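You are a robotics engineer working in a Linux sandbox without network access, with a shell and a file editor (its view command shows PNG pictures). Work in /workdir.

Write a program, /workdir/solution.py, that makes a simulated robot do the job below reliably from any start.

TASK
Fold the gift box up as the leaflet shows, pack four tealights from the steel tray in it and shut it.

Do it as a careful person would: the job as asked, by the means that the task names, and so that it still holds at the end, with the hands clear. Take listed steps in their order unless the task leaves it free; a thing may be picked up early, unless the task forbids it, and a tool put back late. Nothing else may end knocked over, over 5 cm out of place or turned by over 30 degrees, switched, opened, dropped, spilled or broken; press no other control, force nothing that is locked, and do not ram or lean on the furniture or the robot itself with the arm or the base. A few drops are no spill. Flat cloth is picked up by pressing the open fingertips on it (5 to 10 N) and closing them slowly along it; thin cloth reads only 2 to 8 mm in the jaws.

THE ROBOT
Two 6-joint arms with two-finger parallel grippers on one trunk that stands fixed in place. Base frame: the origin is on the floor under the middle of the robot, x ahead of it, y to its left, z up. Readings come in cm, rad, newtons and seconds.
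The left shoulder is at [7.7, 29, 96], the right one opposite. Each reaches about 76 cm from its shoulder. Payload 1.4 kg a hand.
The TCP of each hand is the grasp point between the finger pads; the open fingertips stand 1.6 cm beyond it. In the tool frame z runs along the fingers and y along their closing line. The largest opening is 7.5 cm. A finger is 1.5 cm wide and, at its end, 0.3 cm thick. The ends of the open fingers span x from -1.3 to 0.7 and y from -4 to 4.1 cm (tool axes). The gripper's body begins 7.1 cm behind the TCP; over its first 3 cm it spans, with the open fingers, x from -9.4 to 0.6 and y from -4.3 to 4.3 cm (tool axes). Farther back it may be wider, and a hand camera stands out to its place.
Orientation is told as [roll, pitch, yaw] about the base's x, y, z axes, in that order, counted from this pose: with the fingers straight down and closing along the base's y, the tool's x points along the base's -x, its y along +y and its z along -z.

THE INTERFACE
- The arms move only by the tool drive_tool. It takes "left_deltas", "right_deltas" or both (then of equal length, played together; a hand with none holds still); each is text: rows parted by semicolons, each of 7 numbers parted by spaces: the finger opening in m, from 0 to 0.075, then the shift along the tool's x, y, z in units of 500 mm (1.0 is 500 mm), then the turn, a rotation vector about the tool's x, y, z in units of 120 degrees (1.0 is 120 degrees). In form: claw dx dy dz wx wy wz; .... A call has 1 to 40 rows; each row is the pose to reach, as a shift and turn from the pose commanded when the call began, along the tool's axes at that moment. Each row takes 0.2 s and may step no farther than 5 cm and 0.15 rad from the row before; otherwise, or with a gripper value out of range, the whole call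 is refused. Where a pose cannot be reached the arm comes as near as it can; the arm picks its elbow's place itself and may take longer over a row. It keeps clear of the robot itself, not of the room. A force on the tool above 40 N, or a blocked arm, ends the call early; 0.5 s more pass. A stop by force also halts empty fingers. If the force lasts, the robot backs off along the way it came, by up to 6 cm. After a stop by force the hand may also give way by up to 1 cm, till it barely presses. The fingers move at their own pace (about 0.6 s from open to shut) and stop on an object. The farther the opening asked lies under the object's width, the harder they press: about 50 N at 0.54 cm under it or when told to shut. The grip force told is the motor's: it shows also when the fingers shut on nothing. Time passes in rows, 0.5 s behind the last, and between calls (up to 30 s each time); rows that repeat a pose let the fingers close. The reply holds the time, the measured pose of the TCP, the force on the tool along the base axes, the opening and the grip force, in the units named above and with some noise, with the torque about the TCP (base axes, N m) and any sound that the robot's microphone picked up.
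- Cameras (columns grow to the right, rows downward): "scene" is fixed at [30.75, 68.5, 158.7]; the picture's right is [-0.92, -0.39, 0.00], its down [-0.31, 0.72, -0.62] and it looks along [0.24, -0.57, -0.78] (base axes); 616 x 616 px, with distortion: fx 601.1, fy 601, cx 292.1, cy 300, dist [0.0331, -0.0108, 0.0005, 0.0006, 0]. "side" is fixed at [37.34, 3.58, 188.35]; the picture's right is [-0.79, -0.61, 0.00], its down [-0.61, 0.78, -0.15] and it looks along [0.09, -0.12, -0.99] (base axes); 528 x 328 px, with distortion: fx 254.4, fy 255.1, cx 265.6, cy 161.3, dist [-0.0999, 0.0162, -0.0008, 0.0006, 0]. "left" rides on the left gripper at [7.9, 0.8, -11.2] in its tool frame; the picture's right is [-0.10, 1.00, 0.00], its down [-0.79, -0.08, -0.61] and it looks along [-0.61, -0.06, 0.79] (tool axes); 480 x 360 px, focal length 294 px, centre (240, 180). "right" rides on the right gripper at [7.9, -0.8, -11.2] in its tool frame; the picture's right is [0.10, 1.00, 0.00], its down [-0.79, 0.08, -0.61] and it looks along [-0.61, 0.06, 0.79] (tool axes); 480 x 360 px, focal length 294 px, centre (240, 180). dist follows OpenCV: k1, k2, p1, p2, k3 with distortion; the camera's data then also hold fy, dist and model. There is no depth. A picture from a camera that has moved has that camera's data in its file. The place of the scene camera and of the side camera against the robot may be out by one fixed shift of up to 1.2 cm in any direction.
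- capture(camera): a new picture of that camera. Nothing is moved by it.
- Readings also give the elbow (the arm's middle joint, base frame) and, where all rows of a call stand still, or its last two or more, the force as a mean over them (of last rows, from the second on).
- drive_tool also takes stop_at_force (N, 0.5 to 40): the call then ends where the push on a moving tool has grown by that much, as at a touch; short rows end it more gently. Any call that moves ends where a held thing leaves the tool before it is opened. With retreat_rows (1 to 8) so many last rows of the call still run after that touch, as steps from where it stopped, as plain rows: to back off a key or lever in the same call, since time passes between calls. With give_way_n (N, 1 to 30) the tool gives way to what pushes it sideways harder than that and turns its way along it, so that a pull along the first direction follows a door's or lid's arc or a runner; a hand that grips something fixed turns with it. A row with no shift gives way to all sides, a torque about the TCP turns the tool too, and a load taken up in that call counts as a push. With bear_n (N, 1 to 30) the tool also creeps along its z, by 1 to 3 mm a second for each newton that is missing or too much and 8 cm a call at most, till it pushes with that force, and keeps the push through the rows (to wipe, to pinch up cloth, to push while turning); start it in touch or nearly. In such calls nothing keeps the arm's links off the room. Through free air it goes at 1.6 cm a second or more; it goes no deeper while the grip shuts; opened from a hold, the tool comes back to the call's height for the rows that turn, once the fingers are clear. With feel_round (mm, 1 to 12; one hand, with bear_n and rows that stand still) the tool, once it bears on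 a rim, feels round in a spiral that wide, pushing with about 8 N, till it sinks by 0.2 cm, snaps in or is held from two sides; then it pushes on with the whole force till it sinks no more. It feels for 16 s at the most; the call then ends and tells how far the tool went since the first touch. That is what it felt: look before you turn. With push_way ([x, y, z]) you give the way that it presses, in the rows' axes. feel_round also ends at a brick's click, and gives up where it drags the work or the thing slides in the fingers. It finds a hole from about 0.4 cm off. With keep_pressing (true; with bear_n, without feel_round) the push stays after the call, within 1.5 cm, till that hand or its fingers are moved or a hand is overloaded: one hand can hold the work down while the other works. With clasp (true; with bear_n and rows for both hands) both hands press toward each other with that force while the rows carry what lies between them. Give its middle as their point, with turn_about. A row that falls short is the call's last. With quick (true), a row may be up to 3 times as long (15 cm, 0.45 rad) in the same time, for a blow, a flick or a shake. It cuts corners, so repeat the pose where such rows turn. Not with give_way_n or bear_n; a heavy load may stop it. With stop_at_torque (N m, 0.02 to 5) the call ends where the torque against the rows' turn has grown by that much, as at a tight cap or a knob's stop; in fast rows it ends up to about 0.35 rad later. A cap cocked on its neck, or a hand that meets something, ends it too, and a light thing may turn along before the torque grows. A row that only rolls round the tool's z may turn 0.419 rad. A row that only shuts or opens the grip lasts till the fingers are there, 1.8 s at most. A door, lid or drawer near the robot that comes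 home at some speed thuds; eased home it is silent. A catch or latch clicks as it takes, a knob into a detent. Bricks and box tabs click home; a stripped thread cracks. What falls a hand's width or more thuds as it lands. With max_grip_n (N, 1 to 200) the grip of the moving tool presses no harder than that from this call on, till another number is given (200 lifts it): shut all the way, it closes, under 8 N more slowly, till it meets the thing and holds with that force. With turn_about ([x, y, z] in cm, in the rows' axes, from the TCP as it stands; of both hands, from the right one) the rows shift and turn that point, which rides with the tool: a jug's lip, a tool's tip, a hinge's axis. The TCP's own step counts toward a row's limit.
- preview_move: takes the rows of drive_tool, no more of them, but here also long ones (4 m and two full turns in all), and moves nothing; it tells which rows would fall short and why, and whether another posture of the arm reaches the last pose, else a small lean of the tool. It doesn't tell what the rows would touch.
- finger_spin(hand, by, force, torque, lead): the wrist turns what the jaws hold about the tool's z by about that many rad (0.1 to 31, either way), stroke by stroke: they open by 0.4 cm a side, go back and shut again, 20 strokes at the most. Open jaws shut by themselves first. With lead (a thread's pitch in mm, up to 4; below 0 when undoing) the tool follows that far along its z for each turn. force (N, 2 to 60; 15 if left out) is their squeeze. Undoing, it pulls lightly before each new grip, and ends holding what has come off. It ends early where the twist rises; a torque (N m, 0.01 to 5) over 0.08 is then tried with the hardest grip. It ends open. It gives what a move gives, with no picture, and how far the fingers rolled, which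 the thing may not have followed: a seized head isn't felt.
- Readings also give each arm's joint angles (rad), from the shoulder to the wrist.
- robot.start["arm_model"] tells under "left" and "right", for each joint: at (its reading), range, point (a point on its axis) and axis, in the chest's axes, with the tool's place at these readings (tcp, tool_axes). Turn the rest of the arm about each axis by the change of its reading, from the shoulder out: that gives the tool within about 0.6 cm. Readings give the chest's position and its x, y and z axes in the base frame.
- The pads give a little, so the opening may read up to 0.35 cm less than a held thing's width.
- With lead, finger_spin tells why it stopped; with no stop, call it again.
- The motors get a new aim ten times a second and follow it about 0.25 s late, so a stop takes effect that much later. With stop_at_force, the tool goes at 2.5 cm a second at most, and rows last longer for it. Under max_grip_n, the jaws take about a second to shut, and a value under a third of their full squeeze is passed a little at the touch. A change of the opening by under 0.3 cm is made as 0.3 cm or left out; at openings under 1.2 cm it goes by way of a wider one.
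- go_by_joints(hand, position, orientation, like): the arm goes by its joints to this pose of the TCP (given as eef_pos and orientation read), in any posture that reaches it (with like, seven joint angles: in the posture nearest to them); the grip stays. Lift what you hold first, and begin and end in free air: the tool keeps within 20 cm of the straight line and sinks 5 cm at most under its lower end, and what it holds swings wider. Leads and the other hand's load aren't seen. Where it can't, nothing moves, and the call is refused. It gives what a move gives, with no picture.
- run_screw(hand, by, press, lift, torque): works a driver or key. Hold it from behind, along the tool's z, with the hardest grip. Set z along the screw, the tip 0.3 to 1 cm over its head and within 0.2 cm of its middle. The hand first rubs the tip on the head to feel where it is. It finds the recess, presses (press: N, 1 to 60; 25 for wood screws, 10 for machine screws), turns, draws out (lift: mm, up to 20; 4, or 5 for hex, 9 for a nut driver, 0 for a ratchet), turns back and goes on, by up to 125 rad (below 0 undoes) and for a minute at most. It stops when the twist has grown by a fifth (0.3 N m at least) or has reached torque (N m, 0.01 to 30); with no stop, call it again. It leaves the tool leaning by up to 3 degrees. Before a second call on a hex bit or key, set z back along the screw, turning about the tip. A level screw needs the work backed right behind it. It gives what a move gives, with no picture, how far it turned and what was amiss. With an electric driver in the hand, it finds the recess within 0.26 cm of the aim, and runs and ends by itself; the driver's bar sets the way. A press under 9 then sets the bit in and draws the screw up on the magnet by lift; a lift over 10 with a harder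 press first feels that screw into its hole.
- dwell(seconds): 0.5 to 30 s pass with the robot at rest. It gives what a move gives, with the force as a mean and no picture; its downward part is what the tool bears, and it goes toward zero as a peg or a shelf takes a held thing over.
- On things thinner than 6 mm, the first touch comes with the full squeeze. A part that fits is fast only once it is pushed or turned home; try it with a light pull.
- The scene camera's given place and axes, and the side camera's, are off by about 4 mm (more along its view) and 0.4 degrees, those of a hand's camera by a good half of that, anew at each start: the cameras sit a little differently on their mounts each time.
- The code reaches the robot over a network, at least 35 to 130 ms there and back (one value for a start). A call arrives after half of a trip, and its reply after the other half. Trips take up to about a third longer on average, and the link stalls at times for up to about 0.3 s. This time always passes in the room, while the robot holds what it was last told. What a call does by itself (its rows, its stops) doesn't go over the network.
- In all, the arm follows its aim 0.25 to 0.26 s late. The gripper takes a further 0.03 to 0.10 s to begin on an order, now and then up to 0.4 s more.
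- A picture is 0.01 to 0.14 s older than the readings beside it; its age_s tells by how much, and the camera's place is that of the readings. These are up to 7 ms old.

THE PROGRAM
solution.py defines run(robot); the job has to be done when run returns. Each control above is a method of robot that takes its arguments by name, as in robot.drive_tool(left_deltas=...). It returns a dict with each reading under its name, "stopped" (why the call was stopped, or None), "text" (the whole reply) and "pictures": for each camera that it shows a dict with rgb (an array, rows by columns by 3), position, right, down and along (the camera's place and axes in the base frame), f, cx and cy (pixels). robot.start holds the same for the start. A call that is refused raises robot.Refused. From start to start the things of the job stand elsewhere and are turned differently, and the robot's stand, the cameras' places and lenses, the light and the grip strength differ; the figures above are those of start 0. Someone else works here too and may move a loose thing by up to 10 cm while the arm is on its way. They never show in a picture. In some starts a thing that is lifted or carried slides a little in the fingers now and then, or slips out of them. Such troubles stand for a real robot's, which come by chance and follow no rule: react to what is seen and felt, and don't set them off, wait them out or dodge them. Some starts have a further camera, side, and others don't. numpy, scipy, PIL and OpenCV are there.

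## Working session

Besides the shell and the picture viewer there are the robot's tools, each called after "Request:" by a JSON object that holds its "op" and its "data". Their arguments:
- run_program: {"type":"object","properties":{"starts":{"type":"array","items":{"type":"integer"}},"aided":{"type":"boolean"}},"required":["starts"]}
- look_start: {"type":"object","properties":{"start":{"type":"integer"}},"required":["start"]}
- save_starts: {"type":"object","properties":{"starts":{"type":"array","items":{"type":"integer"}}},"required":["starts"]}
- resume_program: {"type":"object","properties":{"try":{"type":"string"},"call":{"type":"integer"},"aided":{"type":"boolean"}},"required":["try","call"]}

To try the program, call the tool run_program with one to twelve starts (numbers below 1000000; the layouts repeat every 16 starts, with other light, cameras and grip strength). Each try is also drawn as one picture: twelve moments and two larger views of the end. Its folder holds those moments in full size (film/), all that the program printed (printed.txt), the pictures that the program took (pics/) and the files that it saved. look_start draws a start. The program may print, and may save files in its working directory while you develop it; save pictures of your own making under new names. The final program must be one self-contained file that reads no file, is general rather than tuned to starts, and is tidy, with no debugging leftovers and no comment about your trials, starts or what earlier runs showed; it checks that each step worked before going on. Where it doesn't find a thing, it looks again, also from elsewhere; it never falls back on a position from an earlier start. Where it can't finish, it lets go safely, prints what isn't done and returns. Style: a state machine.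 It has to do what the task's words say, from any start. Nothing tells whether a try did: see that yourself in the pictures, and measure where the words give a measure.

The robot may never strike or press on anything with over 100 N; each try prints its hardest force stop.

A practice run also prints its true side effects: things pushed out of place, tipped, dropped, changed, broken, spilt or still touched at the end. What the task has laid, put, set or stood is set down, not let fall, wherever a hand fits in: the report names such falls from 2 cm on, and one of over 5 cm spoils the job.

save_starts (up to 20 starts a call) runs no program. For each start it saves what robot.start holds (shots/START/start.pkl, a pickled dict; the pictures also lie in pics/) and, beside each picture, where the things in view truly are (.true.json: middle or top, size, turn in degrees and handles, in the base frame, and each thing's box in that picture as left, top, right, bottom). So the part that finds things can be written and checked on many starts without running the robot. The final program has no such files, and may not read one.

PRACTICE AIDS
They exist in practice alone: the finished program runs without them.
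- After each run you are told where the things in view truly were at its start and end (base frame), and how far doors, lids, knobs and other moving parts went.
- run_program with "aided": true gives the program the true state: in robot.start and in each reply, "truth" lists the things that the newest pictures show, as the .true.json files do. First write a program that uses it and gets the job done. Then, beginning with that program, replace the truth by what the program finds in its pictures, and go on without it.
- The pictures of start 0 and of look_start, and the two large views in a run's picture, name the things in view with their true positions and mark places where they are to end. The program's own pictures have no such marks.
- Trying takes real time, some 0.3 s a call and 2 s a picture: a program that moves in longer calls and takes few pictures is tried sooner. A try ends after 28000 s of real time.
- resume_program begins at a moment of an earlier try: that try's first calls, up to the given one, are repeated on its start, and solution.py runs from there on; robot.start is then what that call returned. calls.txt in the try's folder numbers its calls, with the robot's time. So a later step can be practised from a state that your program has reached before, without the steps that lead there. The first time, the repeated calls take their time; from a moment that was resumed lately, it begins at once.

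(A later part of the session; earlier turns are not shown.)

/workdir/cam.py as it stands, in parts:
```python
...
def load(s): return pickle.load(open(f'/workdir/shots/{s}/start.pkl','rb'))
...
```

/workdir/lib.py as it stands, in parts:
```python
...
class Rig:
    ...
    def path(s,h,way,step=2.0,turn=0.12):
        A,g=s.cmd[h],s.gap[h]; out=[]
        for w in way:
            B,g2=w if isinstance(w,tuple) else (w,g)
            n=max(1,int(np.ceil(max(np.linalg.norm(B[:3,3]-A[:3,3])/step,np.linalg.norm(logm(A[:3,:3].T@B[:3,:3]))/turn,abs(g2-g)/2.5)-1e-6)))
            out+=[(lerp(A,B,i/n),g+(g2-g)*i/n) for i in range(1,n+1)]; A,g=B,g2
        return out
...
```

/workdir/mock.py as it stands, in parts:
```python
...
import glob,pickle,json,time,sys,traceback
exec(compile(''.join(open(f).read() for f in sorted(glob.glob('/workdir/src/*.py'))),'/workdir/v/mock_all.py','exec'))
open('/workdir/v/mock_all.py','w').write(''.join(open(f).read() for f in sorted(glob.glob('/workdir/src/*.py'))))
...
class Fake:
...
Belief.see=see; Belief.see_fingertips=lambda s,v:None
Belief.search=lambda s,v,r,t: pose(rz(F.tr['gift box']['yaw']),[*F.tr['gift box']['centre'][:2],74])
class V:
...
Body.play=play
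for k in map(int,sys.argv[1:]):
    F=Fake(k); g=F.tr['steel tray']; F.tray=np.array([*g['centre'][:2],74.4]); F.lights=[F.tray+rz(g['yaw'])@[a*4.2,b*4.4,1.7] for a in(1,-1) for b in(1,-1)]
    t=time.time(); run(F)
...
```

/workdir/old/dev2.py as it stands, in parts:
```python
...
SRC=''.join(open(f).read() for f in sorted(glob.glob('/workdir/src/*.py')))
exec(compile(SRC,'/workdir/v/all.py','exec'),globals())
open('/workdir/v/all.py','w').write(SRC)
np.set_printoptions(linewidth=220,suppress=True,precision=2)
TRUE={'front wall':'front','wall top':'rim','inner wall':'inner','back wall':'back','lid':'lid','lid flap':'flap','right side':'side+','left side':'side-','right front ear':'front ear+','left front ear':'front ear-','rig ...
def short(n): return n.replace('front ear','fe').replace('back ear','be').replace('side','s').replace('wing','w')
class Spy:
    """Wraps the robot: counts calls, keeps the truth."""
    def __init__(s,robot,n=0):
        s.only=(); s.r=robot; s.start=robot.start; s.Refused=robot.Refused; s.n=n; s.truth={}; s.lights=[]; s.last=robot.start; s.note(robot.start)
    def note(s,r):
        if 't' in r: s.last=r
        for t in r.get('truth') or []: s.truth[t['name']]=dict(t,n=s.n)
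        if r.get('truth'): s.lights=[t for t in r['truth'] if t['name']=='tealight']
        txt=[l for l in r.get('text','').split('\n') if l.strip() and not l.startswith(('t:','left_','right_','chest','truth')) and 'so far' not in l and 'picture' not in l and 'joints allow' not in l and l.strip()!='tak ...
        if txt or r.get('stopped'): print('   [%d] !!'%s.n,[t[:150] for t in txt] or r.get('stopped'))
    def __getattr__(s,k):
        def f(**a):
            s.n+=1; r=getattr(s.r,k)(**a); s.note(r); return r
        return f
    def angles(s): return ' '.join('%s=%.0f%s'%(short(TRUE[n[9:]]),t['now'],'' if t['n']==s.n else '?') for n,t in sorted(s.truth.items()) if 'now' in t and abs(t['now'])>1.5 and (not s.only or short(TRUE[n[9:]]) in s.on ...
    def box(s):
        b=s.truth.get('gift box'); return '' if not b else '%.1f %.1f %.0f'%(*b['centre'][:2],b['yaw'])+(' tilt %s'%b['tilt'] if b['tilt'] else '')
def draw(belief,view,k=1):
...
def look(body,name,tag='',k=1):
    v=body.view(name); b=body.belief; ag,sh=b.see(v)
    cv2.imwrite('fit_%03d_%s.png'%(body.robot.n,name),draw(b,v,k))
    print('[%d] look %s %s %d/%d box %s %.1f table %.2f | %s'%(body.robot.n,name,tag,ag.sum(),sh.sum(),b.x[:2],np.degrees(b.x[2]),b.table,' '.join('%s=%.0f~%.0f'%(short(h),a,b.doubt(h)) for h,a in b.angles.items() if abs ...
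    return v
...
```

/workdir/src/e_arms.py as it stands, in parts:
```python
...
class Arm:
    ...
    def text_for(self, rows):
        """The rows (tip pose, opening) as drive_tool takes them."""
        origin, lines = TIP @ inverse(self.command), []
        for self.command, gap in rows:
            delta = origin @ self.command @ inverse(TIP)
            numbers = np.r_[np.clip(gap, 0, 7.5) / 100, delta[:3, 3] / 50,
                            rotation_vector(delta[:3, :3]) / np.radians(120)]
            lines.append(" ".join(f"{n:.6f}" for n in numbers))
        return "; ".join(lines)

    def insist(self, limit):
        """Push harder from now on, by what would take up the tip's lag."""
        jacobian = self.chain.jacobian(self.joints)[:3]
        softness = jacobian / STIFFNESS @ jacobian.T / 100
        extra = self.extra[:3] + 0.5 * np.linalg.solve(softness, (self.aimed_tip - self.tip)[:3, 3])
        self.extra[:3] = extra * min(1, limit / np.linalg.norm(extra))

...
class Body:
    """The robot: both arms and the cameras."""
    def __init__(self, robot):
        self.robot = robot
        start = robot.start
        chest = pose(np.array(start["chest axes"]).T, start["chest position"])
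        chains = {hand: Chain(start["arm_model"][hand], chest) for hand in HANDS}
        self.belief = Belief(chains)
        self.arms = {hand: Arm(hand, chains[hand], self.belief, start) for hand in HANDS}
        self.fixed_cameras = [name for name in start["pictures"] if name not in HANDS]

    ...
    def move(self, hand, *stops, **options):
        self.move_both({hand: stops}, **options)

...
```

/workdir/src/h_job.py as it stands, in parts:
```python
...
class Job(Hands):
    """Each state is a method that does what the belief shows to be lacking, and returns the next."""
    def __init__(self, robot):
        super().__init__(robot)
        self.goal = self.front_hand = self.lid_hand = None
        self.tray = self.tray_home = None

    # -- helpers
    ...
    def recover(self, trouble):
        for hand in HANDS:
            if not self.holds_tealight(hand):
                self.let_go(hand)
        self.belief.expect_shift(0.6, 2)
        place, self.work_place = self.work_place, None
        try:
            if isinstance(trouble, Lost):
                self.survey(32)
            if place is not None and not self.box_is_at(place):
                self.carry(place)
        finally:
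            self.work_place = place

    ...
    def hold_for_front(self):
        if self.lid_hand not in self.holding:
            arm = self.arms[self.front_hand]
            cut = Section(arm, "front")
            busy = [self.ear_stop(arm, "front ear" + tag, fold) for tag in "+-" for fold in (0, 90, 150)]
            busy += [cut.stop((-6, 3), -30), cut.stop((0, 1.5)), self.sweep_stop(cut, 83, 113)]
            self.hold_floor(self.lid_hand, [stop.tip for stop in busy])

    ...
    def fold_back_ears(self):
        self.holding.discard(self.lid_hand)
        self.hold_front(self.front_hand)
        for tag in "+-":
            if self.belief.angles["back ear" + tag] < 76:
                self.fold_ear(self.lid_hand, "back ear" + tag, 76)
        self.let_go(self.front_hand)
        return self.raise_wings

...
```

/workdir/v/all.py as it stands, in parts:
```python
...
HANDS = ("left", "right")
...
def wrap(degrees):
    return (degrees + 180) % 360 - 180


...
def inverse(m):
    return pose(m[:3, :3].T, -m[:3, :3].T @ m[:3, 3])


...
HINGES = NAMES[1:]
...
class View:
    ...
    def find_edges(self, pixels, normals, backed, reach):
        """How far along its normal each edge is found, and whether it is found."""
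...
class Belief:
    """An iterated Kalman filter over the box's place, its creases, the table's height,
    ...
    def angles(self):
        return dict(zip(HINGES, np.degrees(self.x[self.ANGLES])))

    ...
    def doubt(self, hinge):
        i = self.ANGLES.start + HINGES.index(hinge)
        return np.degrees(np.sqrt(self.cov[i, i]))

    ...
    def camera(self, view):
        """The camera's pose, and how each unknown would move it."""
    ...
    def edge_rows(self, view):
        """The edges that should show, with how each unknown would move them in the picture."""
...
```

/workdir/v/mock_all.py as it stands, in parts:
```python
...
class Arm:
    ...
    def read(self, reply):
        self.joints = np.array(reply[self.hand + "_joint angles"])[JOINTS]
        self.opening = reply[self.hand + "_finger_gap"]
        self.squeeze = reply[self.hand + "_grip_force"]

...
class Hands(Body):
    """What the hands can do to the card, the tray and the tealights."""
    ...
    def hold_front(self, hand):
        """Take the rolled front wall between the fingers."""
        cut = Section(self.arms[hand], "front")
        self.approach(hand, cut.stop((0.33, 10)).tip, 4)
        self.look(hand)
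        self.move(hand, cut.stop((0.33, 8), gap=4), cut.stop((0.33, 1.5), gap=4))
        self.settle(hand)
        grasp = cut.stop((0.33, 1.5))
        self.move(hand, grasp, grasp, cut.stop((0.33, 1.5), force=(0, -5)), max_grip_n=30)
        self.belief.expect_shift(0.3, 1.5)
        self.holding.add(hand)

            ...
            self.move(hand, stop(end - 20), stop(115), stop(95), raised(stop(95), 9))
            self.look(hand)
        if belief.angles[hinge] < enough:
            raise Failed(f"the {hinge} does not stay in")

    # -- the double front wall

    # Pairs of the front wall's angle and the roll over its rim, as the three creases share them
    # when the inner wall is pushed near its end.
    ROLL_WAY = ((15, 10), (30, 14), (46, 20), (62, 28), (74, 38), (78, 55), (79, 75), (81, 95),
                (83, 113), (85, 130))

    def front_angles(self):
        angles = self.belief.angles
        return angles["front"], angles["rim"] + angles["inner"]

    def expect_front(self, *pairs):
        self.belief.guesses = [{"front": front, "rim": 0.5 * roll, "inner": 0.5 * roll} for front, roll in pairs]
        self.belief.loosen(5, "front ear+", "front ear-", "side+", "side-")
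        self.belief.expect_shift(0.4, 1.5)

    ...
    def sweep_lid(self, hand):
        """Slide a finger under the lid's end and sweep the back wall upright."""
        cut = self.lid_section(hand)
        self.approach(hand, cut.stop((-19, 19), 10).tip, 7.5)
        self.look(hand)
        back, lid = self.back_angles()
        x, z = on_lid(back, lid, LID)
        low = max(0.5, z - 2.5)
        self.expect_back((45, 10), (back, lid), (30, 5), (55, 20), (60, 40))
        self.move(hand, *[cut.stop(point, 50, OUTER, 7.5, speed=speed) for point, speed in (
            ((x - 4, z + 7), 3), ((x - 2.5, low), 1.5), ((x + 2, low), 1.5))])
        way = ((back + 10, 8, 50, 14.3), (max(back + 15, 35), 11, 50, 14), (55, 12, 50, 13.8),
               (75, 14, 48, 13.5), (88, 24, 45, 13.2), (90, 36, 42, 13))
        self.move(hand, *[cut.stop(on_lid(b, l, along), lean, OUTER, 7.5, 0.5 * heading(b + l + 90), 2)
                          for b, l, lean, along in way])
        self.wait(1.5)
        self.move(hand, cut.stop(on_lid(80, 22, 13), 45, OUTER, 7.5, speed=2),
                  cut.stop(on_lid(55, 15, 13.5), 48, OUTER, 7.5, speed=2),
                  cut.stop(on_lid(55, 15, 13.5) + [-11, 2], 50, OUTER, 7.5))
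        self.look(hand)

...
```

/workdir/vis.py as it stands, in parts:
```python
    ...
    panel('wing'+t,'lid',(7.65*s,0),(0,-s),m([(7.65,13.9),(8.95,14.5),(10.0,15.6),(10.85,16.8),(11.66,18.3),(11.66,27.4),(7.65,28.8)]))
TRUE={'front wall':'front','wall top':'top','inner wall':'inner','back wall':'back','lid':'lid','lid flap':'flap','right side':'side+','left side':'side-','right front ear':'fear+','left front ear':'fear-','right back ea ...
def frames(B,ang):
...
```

```bash
cd /workdir; python3 - <<'E'
s=open('mock.py').read()
s=s.replace("F=Fake(k); g=F.tr['steel tray'];","F=Fake(k); g=F.tr.get('steel tray',dict(centre=TR[k],yaw=20));")
s=s.replace("for k in map(int","TR=[(49,-22),(42.6,-14),(35.5,-32.5),(38.8,-24.4),(35.7,-35.3),(36.9,-13.6),(46.7,-8.1),(52,-29),(48.9,-22.2),(56,-29),(42.9,-30.3),(35,-13.3),(53,-12),(49.6,-8.4),(41.9,-10.8),(52.1,-15.3)]\nfor k in map(int")
open('mock.py','w').write(s)
E
(python3 -W ignore mock.py 0 1 2 3 5 6 7 8 > v/m1.txt 2>&1 & python3 -W ignore mock.py 9 10 11 12 13 14 15 > v/m2.txt 2>&1; wait); cat v/m1.txt v/m2.txt | grep -v '^Done'
```

```text
== layout 0 calls 432 pics 80 robot s 636 cpu 7 goal [41.   4.5]
     move_tray_aside/locate_tray/approach {'short_deg': 7.2}
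     raise_first_side/raise_side/fold_up {'short_deg': 7.0}
     fold_back_ears/fold_ear {'arms': 1.5}
     raise_wings/fold_up/pinch {'short_deg': 4.4}
     raise_lid/lift_by_wing {'short_deg': 11.2}
     return_tray/locate_tray/approach {'short_deg': 7.2}
== layout 1 calls 437 pics 82 robot s 646 cpu 7 goal [41.   4.5]
     move_tray_aside/locate_tray/approach {'short_deg': 8.9}
     bring_box/carry {'short_deg': 7.5}
     raise_lid/lift_by_wing {'short_deg': 25.2}
     return_tray/locate_tray/approach {'short_deg': 5.8}
== layout 2 calls 433 pics 80 robot s 625 cpu 6 goal [34.7 -4.5]
     move_tray_aside/locate_tray/approach {'short_deg': 5.3}
     bring_box/carry {'short_deg': 4.5}
     raise_lid/lift_by_wing {'short_deg': 20.9}
== layout 3 calls 432 pics 80 robot s 630 cpu 6 goal [36.1  4.5]
     move_tray_aside/locate_tray/approach {'short_deg': 5.9}
     raise_lid/lift_by_wing {'short_deg': 21.7}
== layout 5 calls 437 pics 82 robot s 647 cpu 6 goal [37.8  4.5]
     move_tray_aside/locate_tray/approach {'short_deg': 6.4}
     fold_back_ears/fold_ear {'arms': 1.5}
     raise_lid/lift_by_wing {'short_deg': 22.7}
== layout 6 calls 437 pics 82 robot s 649 cpu 7 goal [40.1  4.5]
     move_tray_aside/locate_tray/approach {'short_deg': 7.2}
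     fold_back_ears/fold_ear {'arms': 1.5}
     raise_lid/lift_by_wing {'short_deg': 11.1}
     return_tray/locate_tray/approach {'short_deg': 7.2}
== layout 7 calls 432 pics 80 robot s 627 cpu 7 goal [41.   4.5]
     move_tray_aside/locate_tray/approach {'short_deg': 7.3}
     fold_back_ears/fold_ear {'arms': 1.5}
     raise_wings/fold_up/pinch {'short_deg': 4.5}
     raise_lid/lift_by_wing {'short_deg': 11.3}
     return_tray/locate_tray/approach {'short_deg': 7.3}
== layout 8 calls 432 pics 80 robot s 635 cpu 7 goal [41.   4.5]
     move_tray_aside/locate_tray/approach {'short_deg': 7.2}
     fold_back_ears/fold_ear {'arms': 1.5}
     raise_wings/fold_up/pinch {'short_deg': 4.5}
     raise_lid/lift_by_wing {'short_deg': 11.3}
     return_tray/locate_tray/approach {'short_deg': 7.2}
{'find_things': 3, 'move_tray_aside': 18, 'raise_first_side': 46, 'bring_box': 17, 'raise_second_side': 42, 'fold_front_ears': 49, 'raise_front_wall': 34, 'roll_front_wall': 20, 'fold_back_ears': 53, 'raise_wings': 131, 'raise_flap': 46, 'pack': 85, 'raise_lid': 42, 'shut_lid': 23, 'return_tray': 18, 'check': 1}
== layout 9 calls 432 pics 80 robot s 634 cpu 7 goal [41.   4.5]
     move_tray_aside/locate_tray/approach {'short_deg': 7.2}
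     fold_back_ears/fold_ear {'arms': 1.5}
     raise_wings/fold_up/pinch {'short_deg': 4.5}
     raise_lid/lift_by_wing {'short_deg': 11.3}
     return_tray/locate_tray/approach {'short_deg': 7.2}
== layout 10 calls 432 pics 80 robot s 626 cpu 6 goal [41.   4.5]
     move_tray_aside/locate_tray/approach {'short_deg': 7.2}
     fold_back_ears/fold_ear {'arms': 1.5}
     raise_wings/fold_up/pinch {'short_deg': 4.5}
     raise_lid/lift_by_wing {'short_deg': 11.3}
     return_tray/locate_tray/approach {'short_deg': 5.8}
== layout 11 calls 437 pics 82 robot s 647 cpu 7 goal [41.   4.5]
     move_tray_aside/locate_tray/approach {'short_deg': 5.8}
     bring_box/carry {'short_deg': 7.5}
     raise_lid/lift_by_wing {'short_deg': 25.3}
== layout 12 calls 437 pics 82 robot s 649 cpu 7 goal [41.   4.5]
     move_tray_aside/locate_tray/approach {'short_deg': 7.3}
     raise_first_side/raise_side/fold_up {'short_deg': 4.2}
     fold_back_ears/fold_ear {'arms': 1.5}
     raise_wings/fold_up/pinch {'short_deg': 4.5}
     raise_lid/lift_by_wing {'short_deg': 11.3}
     return_tray/locate_tray/approach {'short_deg': 7.3}
== layout 13 calls 438 pics 82 robot s 652 cpu 7 goal [41.  -4.5]
     move_tray_aside/locate_tray/approach {'short_deg': 7.2}
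     fold_back_ears/fold_ear {'arms': 1.5}
     raise_wings/fold_up/pinch {'short_deg': 4.5}
     raise_lid/lift_by_wing {'short_deg': 11.2}
     return_tray/locate_tray/approach {'short_deg': 7.2}
== layout 14 calls 437 pics 82 robot s 648 cpu 7 goal [41.   4.5]
     move_tray_aside/locate_tray/approach {'short_deg': 9.4}
     bring_box/carry {'short_deg': 7.5}
     raise_lid/lift_by_wing {'short_deg': 25.2}
     return_tray/locate_tray/approach {'short_deg': 6.4}
== layout 15 calls 437 pics 82 robot s 649 cpu 7 goal [41.   4.5]
     move_tray_aside/locate_tray/approach {'short_deg': 7.3}
     bring_box/carry {'short_deg': 7.5}
     raise_lid/lift_by_wing {'short_deg': 25.3}
     return_tray/locate_tray/approach {'short_deg': 7.3}
{'find_things': 3, 'move_tray_aside': 19, 'raise_first_side': 45, 'bring_box': 17, 'raise_second_side': 46, 'fold_front_ears': 50, 'raise_front_wall': 34, 'roll_front_wall': 20, 'fold_back_ears': 52, 'raise_wings': 131, 'raise_flap': 46, 'pack': 85, 'raise_lid': 42, 'shut_lid': 23, 'make_room': 9, 'return_tray': 18, 'check': 2}
```

```bash
cd /workdir; cat > dev.py <<'E'
"""Development wrapper (not part of the solution)."""
import glob, pickle, os, sys, time, traceback
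SRC=''.join(open(f).read() for f in sorted(glob.glob('/workdir/src/*.py')))
START=int(os.getcwd().split('start')[-1]) if 'start' in os.getcwd() else -1
ALL=os.path.abspath('all.py') if START>=0 else '/workdir/v/all.py'
open(ALL,'w').write(SRC)
exec(compile(SRC,ALL,'exec'),globals())
np.set_printoptions(linewidth=220,suppress=True,precision=2)
TRUE={'front wall':'front','wall top':'rim','inner wall':'inner','back wall':'back','lid':'lid','lid flap':'flap','right side':'side+','left side':'side-','right front ear':'front ear+','left front ear':'front ear-','right back ear':'back ear+','left back ear':'back ear-','right lid wing':'wing+','left lid wing':'wing-'}
def short(n): return n.replace('front ear','fe').replace('back ear','be').replace('side','s').replace('wing','w').replace('front','fr').replace('inner','in').replace('back','bk').replace('flap','fl')
def where(k=3):
    st=[f.name for f in traceback.extract_stack() if f.filename==ALL and f.name not in('run','call','play','move','move_both','trace','steps','view')]
    return '/'.join(st[-k:])
class Enough(BaseException): pass
class Spy:
    """Wraps the robot: counts calls, keeps the truth."""
    def __init__(s,robot,n=0):
        s.r=robot; s.start=robot.start; s.Refused=robot.Refused; s.n=n; s.truth={}; s.lights=[]; s.last=robot.start; s.job=None; s.before={}
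        s.trace=open('trace.txt','w',buffering=1); s.note(robot.start); s.picture=None
    def note(s,r):
        if 't' in r: s.last=r
        for t in r.get('truth') or []: s.truth[t['name']]=dict(t,n=s.n)
        if r.get('truth'): s.lights=[t for t in r['truth'] if t['name']=='tealight']
        txt=[l for l in r.get('text','').split('\n') if l.strip() and not l.startswith(('t:','left_','right_','chest','truth')) and 'so far' not in l and 'picture' not in l and 'joints allow' not in l and l.strip()!='taken']
        if txt or r.get('stopped'): print('   [%d] %s !!'%(s.n,where(2)),[t[:170].replace('; the commanded pose is now the measured one','') for t in txt] or r.get('stopped'))
    def __getattr__(s,k):
        def f(**a):
            s.n+=1; r=getattr(s.r,k)(**a); s.note(r)
            if k=='capture': s.picture=r['pictures'][a['camera']]
            elif s.job is not None:
                line='[%d] %.0f %s'%(s.n,s.last['t'],where(2))+('' if k=='drive_tool' else ' '+k[:5]); I=inverse(s.job.belief.box); g=lambda v:','.join('%.1f'%x for x in v)
                for h in HANDS:
                    if h+'_deltas' in a or a.get('hand')==h:
                        arm=s.job.arms[h]; arm.read(r); p=(I@arm.tip)[:3,3]; d=(I@arm.aimed_tip)[:3,3]
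                        line+=' %s %s err %s g%.1f N%.0f'%(h[0],g(p),g(p-d),arm.opening,arm.squeeze)
                now=s.now(); ch=' '.join('%s=%.0f'%(short(h),v) for h,v in now.items() if abs(v-s.before.get(h,0))>0.9); s.before.update({h:v for h,v in now.items() if abs(v-s.before.get(h,0))>0.9})
                print(line,'|',ch,'|',s.box(),file=s.trace)
            return r
        return f
    def now(s): return {TRUE[n[9:]]:t['now'] for n,t in sorted(s.truth.items()) if 'now' in t and n[9:] in TRUE}
    def fresh(s,h): return any(TRUE.get(n[9:])==h and t['n']==s.n for n,t in s.truth.items())
    def box(s):
        b=s.truth.get('gift box'); return '' if not b else '%.1f %.1f %.0f'%(*b['centre'][:2],b['yaw'])+(' tilt %s'%b['tilt'] if b['tilt'] else '')
def draw(belief,view,k=1):
    im=cv2.resize(view.rgb[:,:,::-1],None,fx=k,fy=k,interpolation=cv2.INTER_CUBIC).copy()
    pix,nor,idx,backed,_,_=belief.edge_rows(view)
    if len(pix):
        off,ok=view.find_edges(pix,nor,backed,3); ok&=np.abs(off)<1.5
        for a,c,o in zip(pix,backed,ok): cv2.circle(im,tuple(((a+.5)*k*8).astype(int)-4),9,((255,0,0) if c else (0,160,0)) if o else (0,0,255),-1,cv2.LINE_AA,3)
    return im
def compare(b,now,box,said=None,fresh=lambda h:True):
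    out=''
    if box: out='box %.1f %.1f %.0f z%.1f |'%(*(b.x[:2]-box['centre'][:2]),wrap(np.degrees(b.x[2])-box['yaw']),b.table-74)
    for h,a in b.angles.items():
        t=now.get(h); bad=t is not None and fresh(h) and abs(a-t)>(6 if h not in('rim','inner') else 15)
        if (bad or abs(a-(said or {}).get(h,0))>4):
            out+=' %s=%.0f~%.0f'%(short(h),a,b.doubt(h))+('' if t is None else '(%.0f%s)'%(t,'' if fresh(h) else '?'))+'*'*int(bad)
            if said is not None: said[h]=a
    return out
_see,_fit,_view=Belief.see,Belief.fit,Body.view
SAID={}; SPY=None; FITS=[]
def fit(self,view):
    r=_fit(self,view); FITS.append((r[0].sum(),r[1].sum())); return r
def see(self,view):
    if SPY is None: return _see(self,view)
    os.makedirs('looks',exist_ok=True); FITS.clear(); spy=SPY; n=view.n
    pickle.dump(dict(name=view.name,picture=view.picture,joints=view.joints,gaps=view.gaps,belief={k:v for k,v in self.__dict__.items()},now=view.now,fresh=view.fresh,box=spy.truth.get('gift box'),where=where(4),lights=spy.lights),open('looks/%03d.pkl'%n,'wb'))
    t=time.process_time(); ok=_see(self,view); best=max(FITS,key=lambda f:f[0]-.6*f[1])
    cv2.imwrite('looks/%03d.jpg'%n,draw(self,view))
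    print('[%d] %s %s %d/%d x%d%s'%(n,where(2).replace('/look',''),view.name[0:2],*best,len(FITS),'' if ok else ' LOST'),compare(self,view.now,spy.truth.get('gift box'),SAID,lambda h:h in view.fresh))
    return ok
def view(self,name):
    v=_view(self,name); v.n=SPY.n; v.picture=SPY.picture; v.now=SPY.now(); v.fresh=[h for h in HINGES if SPY.fresh(h)]; return v
Belief.see,Belief.fit,Body.view=see,fit,view
_tray=find_tray
def find_tray(view,camera,near,table):
    m=_tray(view,camera,near,table); t=SPY.truth.get('steel tray') if SPY else None
    if SPY:
        os.makedirs('looks',exist_ok=True); pickle.dump(dict(name=view.name,picture=view.picture,camera=camera,near=near,table=table,tray=t),open('looks/tray%03d.pkl'%view.n,'wb'))
        print('[%d] tray'%SPY.n,None if m is None else m[:2],'true',t and (t['centre'][:2],t['yaw']))
    return m
_lights=Hands.tealights
def tealights(self,view,height=None):
    L=_lights(self,view,height); T=[np.array(t['centre']) for t in SPY.lights]
    os.makedirs('looks',exist_ok=True); pickle.dump(dict(name=view.name,picture=view.picture,camera=self.belief.camera(view)[0],height=height,table=self.belief.table,lights=SPY.lights),open('looks/lights%03d.pkl'%view.n,'wb'))
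    print('[%d] %s lights %d/%d'%(SPY.n,where(1),len(L),len(T)),*['%.1f,%.1f'%tuple(min((p-t for t in T),key=lambda d:np.linalg.norm(d[:2]))[:2]) for p in L if T]); return L
Hands.tealights=tealights
def checkpoint(job,name):
    r=job.robot; job.robot=None; os.makedirs('cp',exist_ok=True)
    pickle.dump((job,name,r.n,r.truth),open('cp/%03d_%s.pkl'%(r.n,name),'wb')); job.robot=r
def restore(path,robot):
    global SPY
    job,name,n,truth=pickle.load(open(path,'rb')); SPY=job.robot=Spy(robot,n); SPY.truth={**truth,**SPY.truth}; SPY.job=job
    for k,v in Job(SPY).__dict__.items(): job.__dict__.setdefault(k,v)
    return job,name
def drive(job,state,until=None,troubles=3,limit=2500,repeats=4):
    """The solution's own loop, with a log."""
    spy=job.robot; trouble=None; visits=Counter(); t0=time.time()
    try:
        while state is not None and state.__name__!=until:
            name=state.__name__; visits[name]+=1
            if visits[name]>repeats+5*(name=='pack') or spy.last['t']>limit: print('ENOUGH in',name); break
            try:
                if trouble is not None: job.recover(trouble)
                checkpoint(job,name); print('== %s (call %d, t %.0f, real %.0f)'%(name,spy.n,spy.last['t'],time.time()-t0))
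                state,trouble=state(),None
            except (Failed,spy.Refused) as e:
                trouble=e; troubles-=1; print('TROUBLE',type(e).__name__,e,'in','/'.join(f.name for f in traceback.extract_tb(e.__traceback__)[1:4]))
                if troubles<0: break
        if state is not None and trouble is None: checkpoint(job,state.__name__)
    except Exception: traceback.print_exc(file=sys.stdout)
    print('END',state and state.__name__,'call',spy.n,'t %.0f real %.0f'%(spy.last['t'],time.time()-t0),' '.join('%s=%.0f'%(short(h),v) for h,v in spy.now().items()),'|',spy.box())
def begin(robot):
    global SPY
    SPY=Spy(robot); job=SPY.job=Job(SPY); return job
if START>=0: sys.stdout=open('log.txt','w',buffering=1)
E
cat > solution.py <<'E'
import sys; sys.path.insert(0,'/workdir')
import dev
def run(robot):
    job=dev.begin(robot); dev.drive(job,job.find_things,until='fold_front_ears')
E
python3 - <<'E'
import re
p='/workdir/src/e_arms.py'; s=open(p).read()
s=s.replace("extra * min(1, limit / np.linalg.norm(extra))","extra * limit / max(limit, np.linalg.norm(extra))"); open(p,'w').write(s)
p='/workdir/src/h_job.py'; s=open(p).read()
s=s.replace("        self.tray = self.tray_home = None\n","        self.tray = self.tray_home = self.place = self.front_stop = None\n"); open(p,'w').write(s)
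E
python3 -c "import dev"
```

```text
(no output)
```

Request:
{"op": "run_program", "data": {"starts": [0,2,4,5,8,14], "aided": true}}

```text
start 0: the program ran to its end; ended at 186 s after 135 calls; force stops 0; side effects: gift tray was pushed out of place; picture: runs/064_start0/film.png
truly, at the start (base frame, cm): gift box middle [52.7, 27.2, 74.1], turned -170.0 degrees; tealight middle [52.4, -17.1, 75.4], turned 69.0 degrees; gift box inside top [52.7, 27.1, 74.3], turned -170.0 degrees; tealight middle [53.8, -26.0, 75.4], turned 29.0 degrees; tealight middle [44.3, -18.4, 75.4], turned 49.0 degrees; tealight middle [45.7, -27.3, 75.4], turned 9.0 degrees; gift box right back ear middle [44.3, 14.5, 74.1], turned to 0.0 degrees (shut 90.0, open 0.0); gift box right lid wing middle [47.3, 3.9, 74.1], turned to 0.0 degrees (shut 90.0, open 0.0); gift box right side middle [42.3, 25.3, 74.1], turned to 0.0 degrees (shut 90.0, open 0.0); gift box back wall middle [54.7, 16.4, 74.1], turned to -0.0 degrees (shut 90.0, open 0.0); leaflet middle [48.0, -64.4, 125.3], turned -180.0 degrees; gift box lid middle [56.6, 6.0, 74.1], turned to 0.0 degrees (shut 90.0, open 0.0); gift box right front ear middle [40.3, 36.4, 74.1], turned to -0.0 degrees (shut 90.0, open 0.0); gift box lid flap middle [58.5, -3.9, 74.1], turned to 0.0 degrees (shut 90.0, open 0.0); gift box front wall middle [50.7, 38.1, 74.1], turned to -0.0 degrees (shut 90.0, open 0.0); gift box left back ear middle [65.1, 18.3, 74.1], turned to 0.0 degrees (shut 90.0, open 0.0)
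truly, at the end (base frame, cm): gift box middle [52.8, 27.2, 74.2], turned -169.0 degrees; tealight middle [43.4, -51.0, 75.4], turned 26.0 degrees; gift box inside top [52.8, 27.1, 74.3], turned -169.0 degrees; tealight middle [51.0, -46.7, 75.4], turned 44.0 degrees; tealight middle [39.8, -41.8, 75.4], turned 64.0 degrees; tealight middle [47.3, -38.5, 75.4], turned 84.0 degrees; gift box right side middle [44.0, 25.6, 76.4], turned to 70.7 degrees (shut 90.0, open 0.0); gift box right back ear middle [46.0, 14.8, 76.4], turned to -1.3 degrees (shut 90.0, open 0.0); gift box right front ear middle [41.9, 36.6, 76.4], turned to -1.3 degrees (shut 90.0, open 0.0); gift box front wall middle [50.8, 38.1, 74.2], turned to 0.0 degrees (shut 90.0, open 0.0); gift box back wall middle [54.8, 16.4, 74.2], turned to 0.0 degrees (shut 90.0, open 0.0); gift box wall top middle [50.3, 40.8, 74.2], turned to -0.0 degrees (shut 90.0, open 0.0); gift box inner wall middle [49.8, 43.5, 74.2], turned to -0.0 degrees (shut 90.0, open 0.0); gift box left side middle [63.2, 29.2, 74.2], turned to 0.0 degrees (shut 90.0, open 0.0); gift box right lid wing middle [47.5, 3.9, 74.2], turned to 0.0 degrees (shut 90.0, open 0.0); gift box left back ear middle [65.2, 18.4, 74.2], turned to 0.0 degrees (shut 90.0, open 0.0)
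truly, parts that move: gift box right back ear turns from 90 (shut) to 0 (open) degrees: 0 at the start, -1.4 to 0 on the way, -1.3 at the end; gift box right lid wing turns from 90 (shut) to 0 (open) degrees: 0 at the start, 0 to 0 on the way, 0 at the end; gift box right side turns from 90 (shut) to 0 (open) degrees: 0 at the start, 0 to 134.9 on the way, 70.7 at the end; gift box back wall turns from 90 (shut) to 0 (open) degrees: -0 at the start, -0 to -0 on the way, 0 at the end; gift box lid turns from 90 (shut) to 0 (open) degrees: 0 at the start, 0 to 0 on the way, -0 at the end; gift box right front ear turns from 90 (shut) to 0 (open) degrees: -0 at the start, -1.4 to -0 on the way, -1.3 at the end; gift box lid flap turns from 90 (shut) to 0 (open) degrees: 0 at the start, 0 to 0 on the way, 0 at the end; gift box front wall turns from 90 (shut) to 0 (open) degrees: -0 at the start, -0 to -0 on the way, 0 at the end

start 2: the program ran to its end; ended at 201 s after 149 calls; force stops 1, the hardest at 40 N; side effects: gift tray was pushed out of place; picture: runs/064_start2/film.png
truly, at the start (base frame, cm): gift box middle [32.5, 18.7, 74.1], turned 6.0 degrees; tealight middle [30.2, -35.4, 75.4], turned 116.0 degrees; gift box inside top [32.5, 18.9, 74.3], turned 6.0 degrees; tealight middle [38.9, -37.6, 75.4], turned 76.0 degrees; tealight middle [40.9, -29.6, 75.4], turned 96.0 degrees; tealight middle [32.2, -27.4, 75.4], turned 136.0 degrees; steel tray middle [35.5, -32.5, 74.6], turned -104.0 degrees; gift box inner wall middle [34.3, 2.3, 74.1], turned to 0.0 degrees (shut 90.0, open 0.0); gift box left front ear middle [23.3, 6.4, 74.1], turned to -0.0 degrees (shut 90.0, open 0.0); gift box wall top middle [34.0, 5.0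, 74.1], turned to -0.0 degrees (shut 90.0, open 0.0); gift box front wall middle [33.7, 7.7, 74.1], turned to -0.0 degrees (shut 90.0, open 0.0); gift box left side middle [22.0, 17.6, 74.1], turned to -0.0 degrees (shut 90.0, open 0.0); gift box right front ear middle [44.3, 8.7, 74.1], turned to -0.0 degrees (shut 90.0, open 0.0); gift box right side middle [43.0, 19.9, 74.1], turned to 0.0 degrees (shut 90.0, open 0.0); leaflet middle [61.3, 8.7, 87.3], turned -106.0 degrees; gift box left back ear middle [20.8, 28.5, 74.1], turned to 0.0 degrees (shut 90.0, open 0.0)
truly, at the end (base frame, cm): gift box middle [34.3, -4.2, 74.2], turned 0.0 degrees; tealight middle [30.8, -45.9, 75.4], turned 115.0 degrees; gift box inside top [34.3, -4.0, 74.3], turned 0.0 degrees; tealight middle [39.5, -48.2, 75.4], turned 75.0 degrees; tealight middle [41.6, -40.3, 75.4], turned 95.0 degrees; tealight middle [32.9, -38.0, 75.4], turned 135.0 degrees; gift box right side middle [43.3, -4.2, 76.4], turned to 69.1 degrees (shut 90.0, open 0.0); gift box right front ear middle [43.4, -15.4, 76.4], turned to 0.0 degrees (shut 90.0, open 0.0); gift box front wall middle [34.4, -15.3, 74.2], turned to 0.0 degrees (shut 90.0, open 0.0); gift box right back ear middle [43.2, 6.9, 76.4], turned to 0.1 degrees (shut 90.0, open 0.0); gift box wall top middle [34.4, -18.0, 74.2], turned to -0.0 degrees (shut 90.0, open 0.0); gift box inner wall middle [34.4, -20.7, 74.2], turned to -0.0 degrees (shut 90.0, open 0.0); gift box back wall middle [34.2, 6.9, 74.2], turned to -0.0 degrees (shut 90.0, open 0.0); gift box left side middle [23.7, -4.3, 74.2], turned to 0.5 degrees (shut 90.0, open 0.0); leaflet middle [61.3, 8.7, 87.3], turned -106.0 degrees; gift box left front ear middle [23.8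, -15.5, 74.2], turned to 0.1 degrees (shut 90.0, open 0.0)
truly, parts that move: gift box inner wall turns from 90 (shut) to 0 (open) degrees: 0 at the start, 0 to 0 on the way, -0 at the end; gift box left front ear turns from 90 (shut) to 0 (open) degrees: -0 at the start, -0 to 0.1 on the way, 0.1 at the end; gift box wall top turns from 90 (shut) to 0 (open) degrees: -0 at the start, -0 to -0 on the way, -0 at the end; gift box front wall turns from 90 (shut) to 0 (open) degrees: -0 at the start, -0 to 0.4 on the way, 0 at the end; gift box left side turns from 90 (shut) to 0 (open) degrees: -0 at the start, -0 to 0.5 on the way, 0.5 at the end; gift box right front ear turns from 90 (shut) to 0 (open) degrees: -0 at the start, -0 to 0.1 on the way, 0 at the end; gift box right side turns from 90 (shut) to 0 (open) degrees: 0 at the start, 0 to 132.9 on the way, 69.1 at the end; gift box left back ear turns from 90 (shut) to 0 (open) degrees: 0 at the start, 0 to 0.4 on the way, 0.4 at the end

start 4: the program ran to its end; ended at 233 s after 167 calls; force stops 0; side effects: gift tray was pushed out of place; picture: runs/064_start4/film.png
truly, at the start (base frame, cm): gift box middle [36.0, 14.0, 74.1], turned -172.0 degrees; tealight middle [29.7, -34.6, 75.4], turned 81.0 degrees; gift box inside top [36.0, 13.8, 74.3], turned -172.0 degrees; tealight middle [41.8, -36.0, 75.4], turned 61.0 degrees; tealight middle [35.9, -29.2, 75.4], turned 101.0 degrees; tealight middle [35.6, -41.4, 75.4], turned 41.0 degrees; steel tray middle [35.7, -35.3, 74.6], turned -139.0 degrees; gift box right lid wing middle [29.5, -9.1, 74.1], turned to 0.0 degrees (shut 90.0, open 0.0); gift box right back ear middle [27.1, 1.6, 74.1], turned to 0.0 degrees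 (shut 90.0, open 0.0); gift box lid middle [39.0, -7.5, 74.1], turned to 0.0 degrees (shut 90.0, open 0.0); gift box back wall middle [37.5, 3.0, 74.1], turned to -0.0 degrees (shut 90.0, open 0.0); gift box right side middle [25.5, 12.5, 74.1], turned to 0.0 degrees (shut 90.0, open 0.0); gift box lid flap middle [40.4, -17.5, 74.1], turned to 0.0 degrees (shut 90.0, open 0.0); gift box left lid wing middle [48.5, -6.5, 74.1], turned to 0.0 degrees (shut 90.0, open 0.0); gift box left back ear middle [47.9, 4.5, 74.1], turned to 0.0 degrees (shut 90.0, open 0.0); gift box right front ear middle [24.0, 23.6, 74.1], turned to -0.0 degrees (shut 90.0, open 0.0)
truly, at the end (base frame, cm): gift box middle [39.4, 5.6, 74.2], turned -180.0 degrees; tealight middle [28.5, -43.8, 75.4], turned 81.0 degrees; gift box inside top [39.4, 5.4, 74.3], turned -180.0 degrees; tealight middle [40.6, -45.2, 75.4], turned 61.0 degrees; tealight middle [34.7, -38.4, 75.4], turned 101.0 degrees; tealight middle [34.4, -50.6, 75.4], turned 41.0 degrees; gift box right side middle [28.8, 5.6, 74.2], turned to 0.0 degrees (shut 90.0, open 0.0); gift box right front ear middle [28.9, 16.8, 74.2], turned to 1.3 degrees (shut 90.0, open 0.0); gift box front wall middle [39.4, 16.6, 74.2], turned to 1.0 degrees (shut 90.0, open 0.0); gift box wall top middle [39.4, 19.4, 74.2], turned to 0.7 degrees (shut 90.0, open 0.0); gift box right back ear middle [28.9, -5.5, 74.2], turned to 0.1 degrees (shut 90.0, open 0.0); gift box inner wall middle [39.4, 22.1, 74.3], turned to 0.4 degrees (shut 90.0, open 0.0); gift box left side middle [48.0, 5.6, 76.5], turned to 80.5 degrees (shut 90.0, open 0.0); gift box back wall middle [39.4, -5.5, 74.2], turned to -0.0 degrees (shut 90.0, open 0.0); gift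 box left front ear middle [48.1, 16.8, 76.5], turned to -2.4 degrees (shut 90.0, open 0.0); gift box left back ear middle [48.1, -5.5, 76.5], turned to -2.4 degrees (shut 90.0, open 0.0)
truly, parts that move: gift box right lid wing turns from 90 (shut) to 0 (open) degrees: 0 at the start, 0 to 0 on the way, 0 at the end; gift box right back ear turns from 90 (shut) to 0 (open) degrees: 0 at the start, 0 to 0.1 on the way, 0.1 at the end; gift box lid turns from 90 (shut) to 0 (open) degrees: 0 at the start, 0 to 0 on the way, 0 at the end; gift box back wall turns from 90 (shut) to 0 (open) degrees: -0 at the start, -1.6 to 0.2 on the way, -0 at the end; gift box right side turns from 90 (shut) to 0 (open) degrees: 0 at the start, 0 to 0 on the way, 0 at the end; gift box lid flap turns from 90 (shut) to 0 (open) degrees: 0 at the start, 0 to 0 on the way, 0 at the end; gift box left lid wing turns from 90 (shut) to 0 (open) degrees: 0 at the start, 0 to 0.1 on the way, 0.1 at the end; gift box left back ear turns from 90 (shut) to 0 (open) degrees: 0 at the start, -15.2 to 0.7 on the way, -2.4 at the end

start 5: the program ran to its end; ended at 46 s after 47 calls; force stops 0; side effects: gift tray was pushed out of place; picture: runs/064_start5/film.png
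truly, at the start (base frame, cm): gift box middle [29.9, 38.0, 74.1], turned -162.0 degrees; tealight middle [34.6, -19.3, 75.4], turned 21.0 degrees; gift box inside top [29.9, 37.8, 74.3], turned -162.0 degrees; tealight middle [42.3, -16.4, 75.4], turned 41.0 degrees; tealight middle [39.1, -8.0, 75.4], turned 81.0 degrees; tealight middle [31.4, -10.9, 75.4], turned 61.0 degrees; steel tray middle [36.9, -13.6, 74.6], turned -159.0 degrees; gift box lid flap middle [39.9, 7.9, 74.1], turned to 0.0 degrees (shut 90.0, open 0.0); gift box right lid wing middle [27.8, 14.2, 74.1], turned to 0.0 degrees (shut 90.0, open 0.0); gift box right back ear middle [23.4, 24.2, 74.1], turned to 0.0 degrees (shut 90.0, open 0.0); gift box back wall middle [33.4, 27.5, 74.1], turned to -0.0 degrees (shut 90.0, open 0.0); gift box lid middle [36.7, 17.5, 74.1], turned to 0.0 degrees (shut 90.0, open 0.0); gift box right side middle [19.9, 34.7, 74.1], turned to 0.0 degrees (shut 90.0, open 0.0); gift box left lid wing middle [45.9, 20.2, 74.1], turned to 0.0 degrees (shut 90.0, open 0.0); gift box left back ear middle [43.4, 30.9, 74.1], turned to 0.0 degrees (shut 90.0, open 0.0); gift box left side middle [39.9, 41.4, 74.1], turned to 0.0 degrees (shut 90.0, open 0.0)
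truly, at the end (base frame, cm): gift box middle [29.9, 38.0, 74.1], turned -162.0 degrees; tealight middle [34.8, -48.8, 75.4], turned 21.0 degrees; gift box inside top [29.9, 37.8, 74.3], turned -162.0 degrees; tealight middle [42.5, -45.8, 75.4], turned 41.0 degrees; tealight middle [39.3, -37.4, 75.4], turned 81.0 degrees; tealight middle [31.6, -40.3, 75.4], turned 61.0 degrees; gift box front wall middle [26.4, 48.5, 74.1], turned to -0.0 degrees (shut 90.0, open 0.0); gift box left side middle [39.9, 41.4, 74.1], turned to 0.0 degrees (shut 90.0, open 0.0); gift box wall top middle [25.5, 51.1, 74.1], turned to -0.0 degrees (shut 90.0, open 0.0); gift box left front ear middle [36.3, 52.0, 74.1], turned to -0.0 degrees (shut 90.0, open 0.0); gift box right side middle [19.9, 34.7, 74.1], turned to 0.0 degrees (shut 90.0, open 0.0); gift box inner wall middle [24.6, 53.7, 74.1], turned to 0.0 degrees (shut 90.0, open 0.0); gift box back wall middle [33.4, 27.5, 74.1], turned to -0.0 degrees (shut 90.0, open 0.0); gift box right front ear middle [16.3, 45.3, 74.1], turned to -0.0 degrees (shut 90.0, open 0.0); gift box left back ear middle [43.4, 30.9, 74.1], turned to 0.0 degrees (shut 90.0, open 0.0); gift box right back ear middle [23.4, 24.2, 74.1], turned to 0.0 degrees (shut 90.0, open 0.0)
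truly, parts that move: gift box lid flap turns from 90 (shut) to 0 (open) degrees: 0 at the start, 0 to 0 on the way, 0 at the end; gift box right lid wing turns from 90 (shut) to 0 (open) degrees: 0 at the start, 0 to 0 on the way, 0 at the end; gift box right back ear turns from 90 (shut) to 0 (open) degrees: 0 at the start, 0 to 0 on the way, 0 at the end; gift box back wall turns from 90 (shut) to 0 (open) degrees: -0 at the start, -0 to -0 on the way, -0 at the end; gift box lid turns from 90 (shut) to 0 (open) degrees: 0 at the start, 0 to 0 on the way, 0 at the end; gift box right side turns from 90 (shut) to 0 (open) degrees: 0 at the start, 0 to 0 on the way, 0 at the end; gift box left lid wing turns from 90 (shut) to 0 (open) degrees: 0 at the start, 0 to 0 on the way, 0 at the end; gift box left back ear turns from 90 (shut) to 0 (open) degrees: 0 at the start, 0 to 0 on the way, 0 at the end

start 8: the program ran to its end; ended at 50 s after 59 calls; force stops 0; side effects: gift tray was pushed out of place; picture: runs/064_start8/film.png
truly, at the start (base frame, cm): gift box middle [49.7, 36.2, 74.1], turned -156.0 degrees; tealight middle [48.1, -16.2, 75.4], turned 110.0 degrees; gift box inside top [49.8, 36.0, 74.3], turned -156.0 degrees; tealight middle [42.8, -22.4, 75.4], turned 90.0 degrees; tealight middle [49.7, -28.2, 75.4], turned 50.0 degrees; tealight middle [55.0, -22.0, 75.4], turned 70.0 degrees; steel tray middle [48.9, -22.2, 74.6], turned -130.0 degrees; gift box right back ear middle [44.5, 21.8, 74.1], turned to 0.0 degrees (shut 90.0, open 0.0); gift box right lid wing middle [49.7, 12.2, 74.1], turned to 0.0 degrees (shut 90.0, open 0.0); gift box right side middle [40.0, 31.9, 74.1], turned to -0.0 degrees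 (shut 90.0, open 0.0); gift box back wall middle [54.1, 26.0, 74.1], turned to -0.0 degrees (shut 90.0, open 0.0); gift box lid middle [58.4, 16.3, 74.1], turned to 0.0 degrees (shut 90.0, open 0.0); gift box right front ear middle [35.6, 42.2, 74.1], turned to -0.0 degrees (shut 90.0, open 0.0); gift box lid flap middle [62.4, 7.1, 74.1], turned to 0.0 degrees (shut 90.0, open 0.0)
truly, at the end (base frame, cm): gift box middle [49.7, 36.2, 74.1], turned -156.0 degrees; tealight middle [43.8, -37.1, 75.4], turned 111.0 degrees; gift box inside top [49.8, 36.0, 74.3], turned -156.0 degrees; tealight middle [38.6, -43.5, 75.4], turned 91.0 degrees; tealight middle [45.6, -49.2, 75.4], turned 51.0 degrees; tealight middle [50.8, -42.8, 75.4], turned 71.0 degrees; gift box right front ear middle [35.6, 42.2, 74.1], turned to -0.0 degrees (shut 90.0, open 0.0); gift box right side middle [40.0, 31.9, 74.1], turned to -0.0 degrees (shut 90.0, open 0.0); gift box wall top middle [44.2, 48.8, 74.1], turned to -0.0 degrees (shut 90.0, open 0.0); gift box inner wall middle [43.1, 51.3, 74.1], turned to 0.0 degrees (shut 90.0, open 0.0); gift box front wall middle [45.3, 46.3, 74.1], turned to -0.0 degrees (shut 90.0, open 0.0); steel tray middle [44.7, -43.2, 74.6], turned -129.0 degrees; gift box right back ear middle [44.5, 21.8, 74.1], turned to 0.0 degrees (shut 90.0, open 0.0); gift box left front ear middle [54.9, 50.7, 74.1], turned to -0.0 degrees (shut 90.0, open 0.0); gift box back wall middle [54.1, 26.0, 74.1], turned to -0.0 degrees (shut 90.0, open 0.0); gift box left side middle [59.4, 40.4, 74.1], turned to 0.0 degrees (shut 90.0, open 0.0)
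truly, parts that move: gift box right back ear turns from 90 (shut) to 0 (open) degrees: 0 at the start, 0 to 0 on the way, 0 at the end; gift box right lid wing turns from 90 (shut) to 0 (open) degrees: 0 at the start, 0 to 0 on the way, 0 at the end; gift box right side turns from 90 (shut) to 0 (open) degrees: -0 at the start, -0 to -0 on the way, -0 at the end; gift box back wall turns from 90 (shut) to 0 (open) degrees: -0 at the start, -0 to -0 on the way, -0 at the end; gift box lid turns from 90 (shut) to 0 (open) degrees: 0 at the start, 0 to 0 on the way, 0 at the end; gift box right front ear turns from 90 (shut) to 0 (open) degrees: -0 at the start, -0 to -0 on the way, -0 at the end; gift box lid flap turns from 90 (shut) to 0 (open) degrees: 0 at the start, 0 to 0 on the way, 0 at the end; gift box front wall turns from 90 (shut) to 0 (open) degrees: -0 at the start, -0 to -0 on the way, -0 at the end

start 14: the program ran to its end; ended at 291 s after 179 calls; force stops 2, the hardest at 58 N; side effects: gift tray was pushed out of place; picture: runs/064_start14/film.png
truly, at the start (base frame, cm): gift box middle [46.1, 42.2, 74.1], turned 170.0 degrees; tealight middle [47.8, -9.2, 75.4], turned 147.0 degrees; gift box inside top [46.1, 42.1, 74.3], turned 170.0 degrees; tealight middle [36.0, -12.3, 75.4], turned -153.0 degrees; tealight middle [42.8, -16.8, 75.4], turned -173.0 degrees; tealight middle [40.9, -4.8, 75.4], turned 167.0 degrees; gift box right lid wing middle [33.0, 22.2, 74.1], turned to 0.0 degrees (shut 90.0, open 0.0); gift box right back ear middle [33.9, 33.1, 74.1], turned to 0.0 degrees (shut 90.0, open 0.0); gift box lid middle [42.5, 20.9, 74.1], turned to 0.0 degrees (shut 90.0, open 0.0); gift box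 back wall middle [44.3, 31.3, 74.1], turned to -0.0 degrees (shut 90.0, open 0.0); gift box lid flap middle [40.8, 11.0, 74.1], turned to 0.0 degrees (shut 90.0, open 0.0); gift box right side middle [35.7, 44.0, 74.1], turned to 0.0 degrees (shut 90.0, open 0.0); gift box left lid wing middle [51.9, 19.0, 74.1], turned to 0.0 degrees (shut 90.0, open 0.0); leaflet middle [43.0, -59.4, 125.3], turned -180.0 degrees; gift box left back ear middle [54.7, 29.6, 74.1], turned to 0.0 degrees (shut 90.0, open 0.0); steel tray middle [41.9, -10.8, 74.6], turned -33.0 degrees
truly, at the end (base frame, cm): gift box middle [46.3, 43.2, 74.2], turned 165.0 degrees; tealight middle [47.4, -42.9, 75.4], turned 146.0 degrees; gift box inside top [46.2, 43.0, 74.3], turned 165.0 degrees; tealight middle [35.5, -45.9, 75.4], turned -154.0 degrees; tealight middle [42.4, -50.4, 75.4], turned -174.0 degrees; tealight middle [40.5, -38.4, 75.4], turned 166.0 degrees; gift box right side middle [37.7, 45.4, 76.4], turned to 72.0 degrees (shut 90.0, open 0.0); gift box right front ear middle [40.5, 56.3, 76.4], turned to -1.3 degrees (shut 90.0, open 0.0); gift box front wall middle [49.1, 53.9, 74.2], turned to 0.0 degrees (shut 90.0, open 0.0); gift box right back ear middle [34.8, 34.8, 76.4], turned to -1.3 degrees (shut 90.0, open 0.0); gift box wall top middle [49.8, 56.5, 74.2], turned to -0.0 degrees (shut 90.0, open 0.0); gift box inner wall middle [50.5, 59.1, 74.2], turned to -0.0 degrees (shut 90.0, open 0.0); gift box back wall middle [43.5, 32.5, 74.2], turned to -0.0 degrees (shut 90.0, open 0.0); gift box left side middle [56.5, 40.5, 74.2], turned to 0.0 degrees (shut 90.0, open 0.0); gift box left front ear middle [59.3, 51.3, 74.2], turned to 0.1 degrees (shut 90.0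, open 0.0); steel tray middle [41.4, -44.4, 74.6], turned -34.0 degrees
truly, parts that move: gift box right lid wing turns from 90 (shut) to 0 (open) degrees: 0 at the start, 0 to 0 on the way, 0 at the end; gift box right back ear turns from 90 (shut) to 0 (open) degrees: 0 at the start, -1.4 to 0.1 on the way, -1.3 at the end; gift box lid turns from 90 (shut) to 0 (open) degrees: 0 at the start, 0 to 0 on the way, 0 at the end; gift box back wall turns from 90 (shut) to 0 (open) degrees: -0 at the start, -0 to 0.1 on the way, -0 at the end; gift box lid flap turns from 90 (shut) to 0 (open) degrees: 0 at the start, 0 to 0 on the way, 0 at the end; gift box right side turns from 90 (shut) to 0 (open) degrees: 0 at the start, 0 to 134.8 on the way, 72 at the end; gift box left lid wing turns from 90 (shut) to 0 (open) degrees: 0 at the start, 0 to 0 on the way, 0 at the end; gift box left back ear turns from 90 (shut) to 0 (open) degrees: 0 at the start, 0 to 0.1 on the way, 0.1 at the end
```

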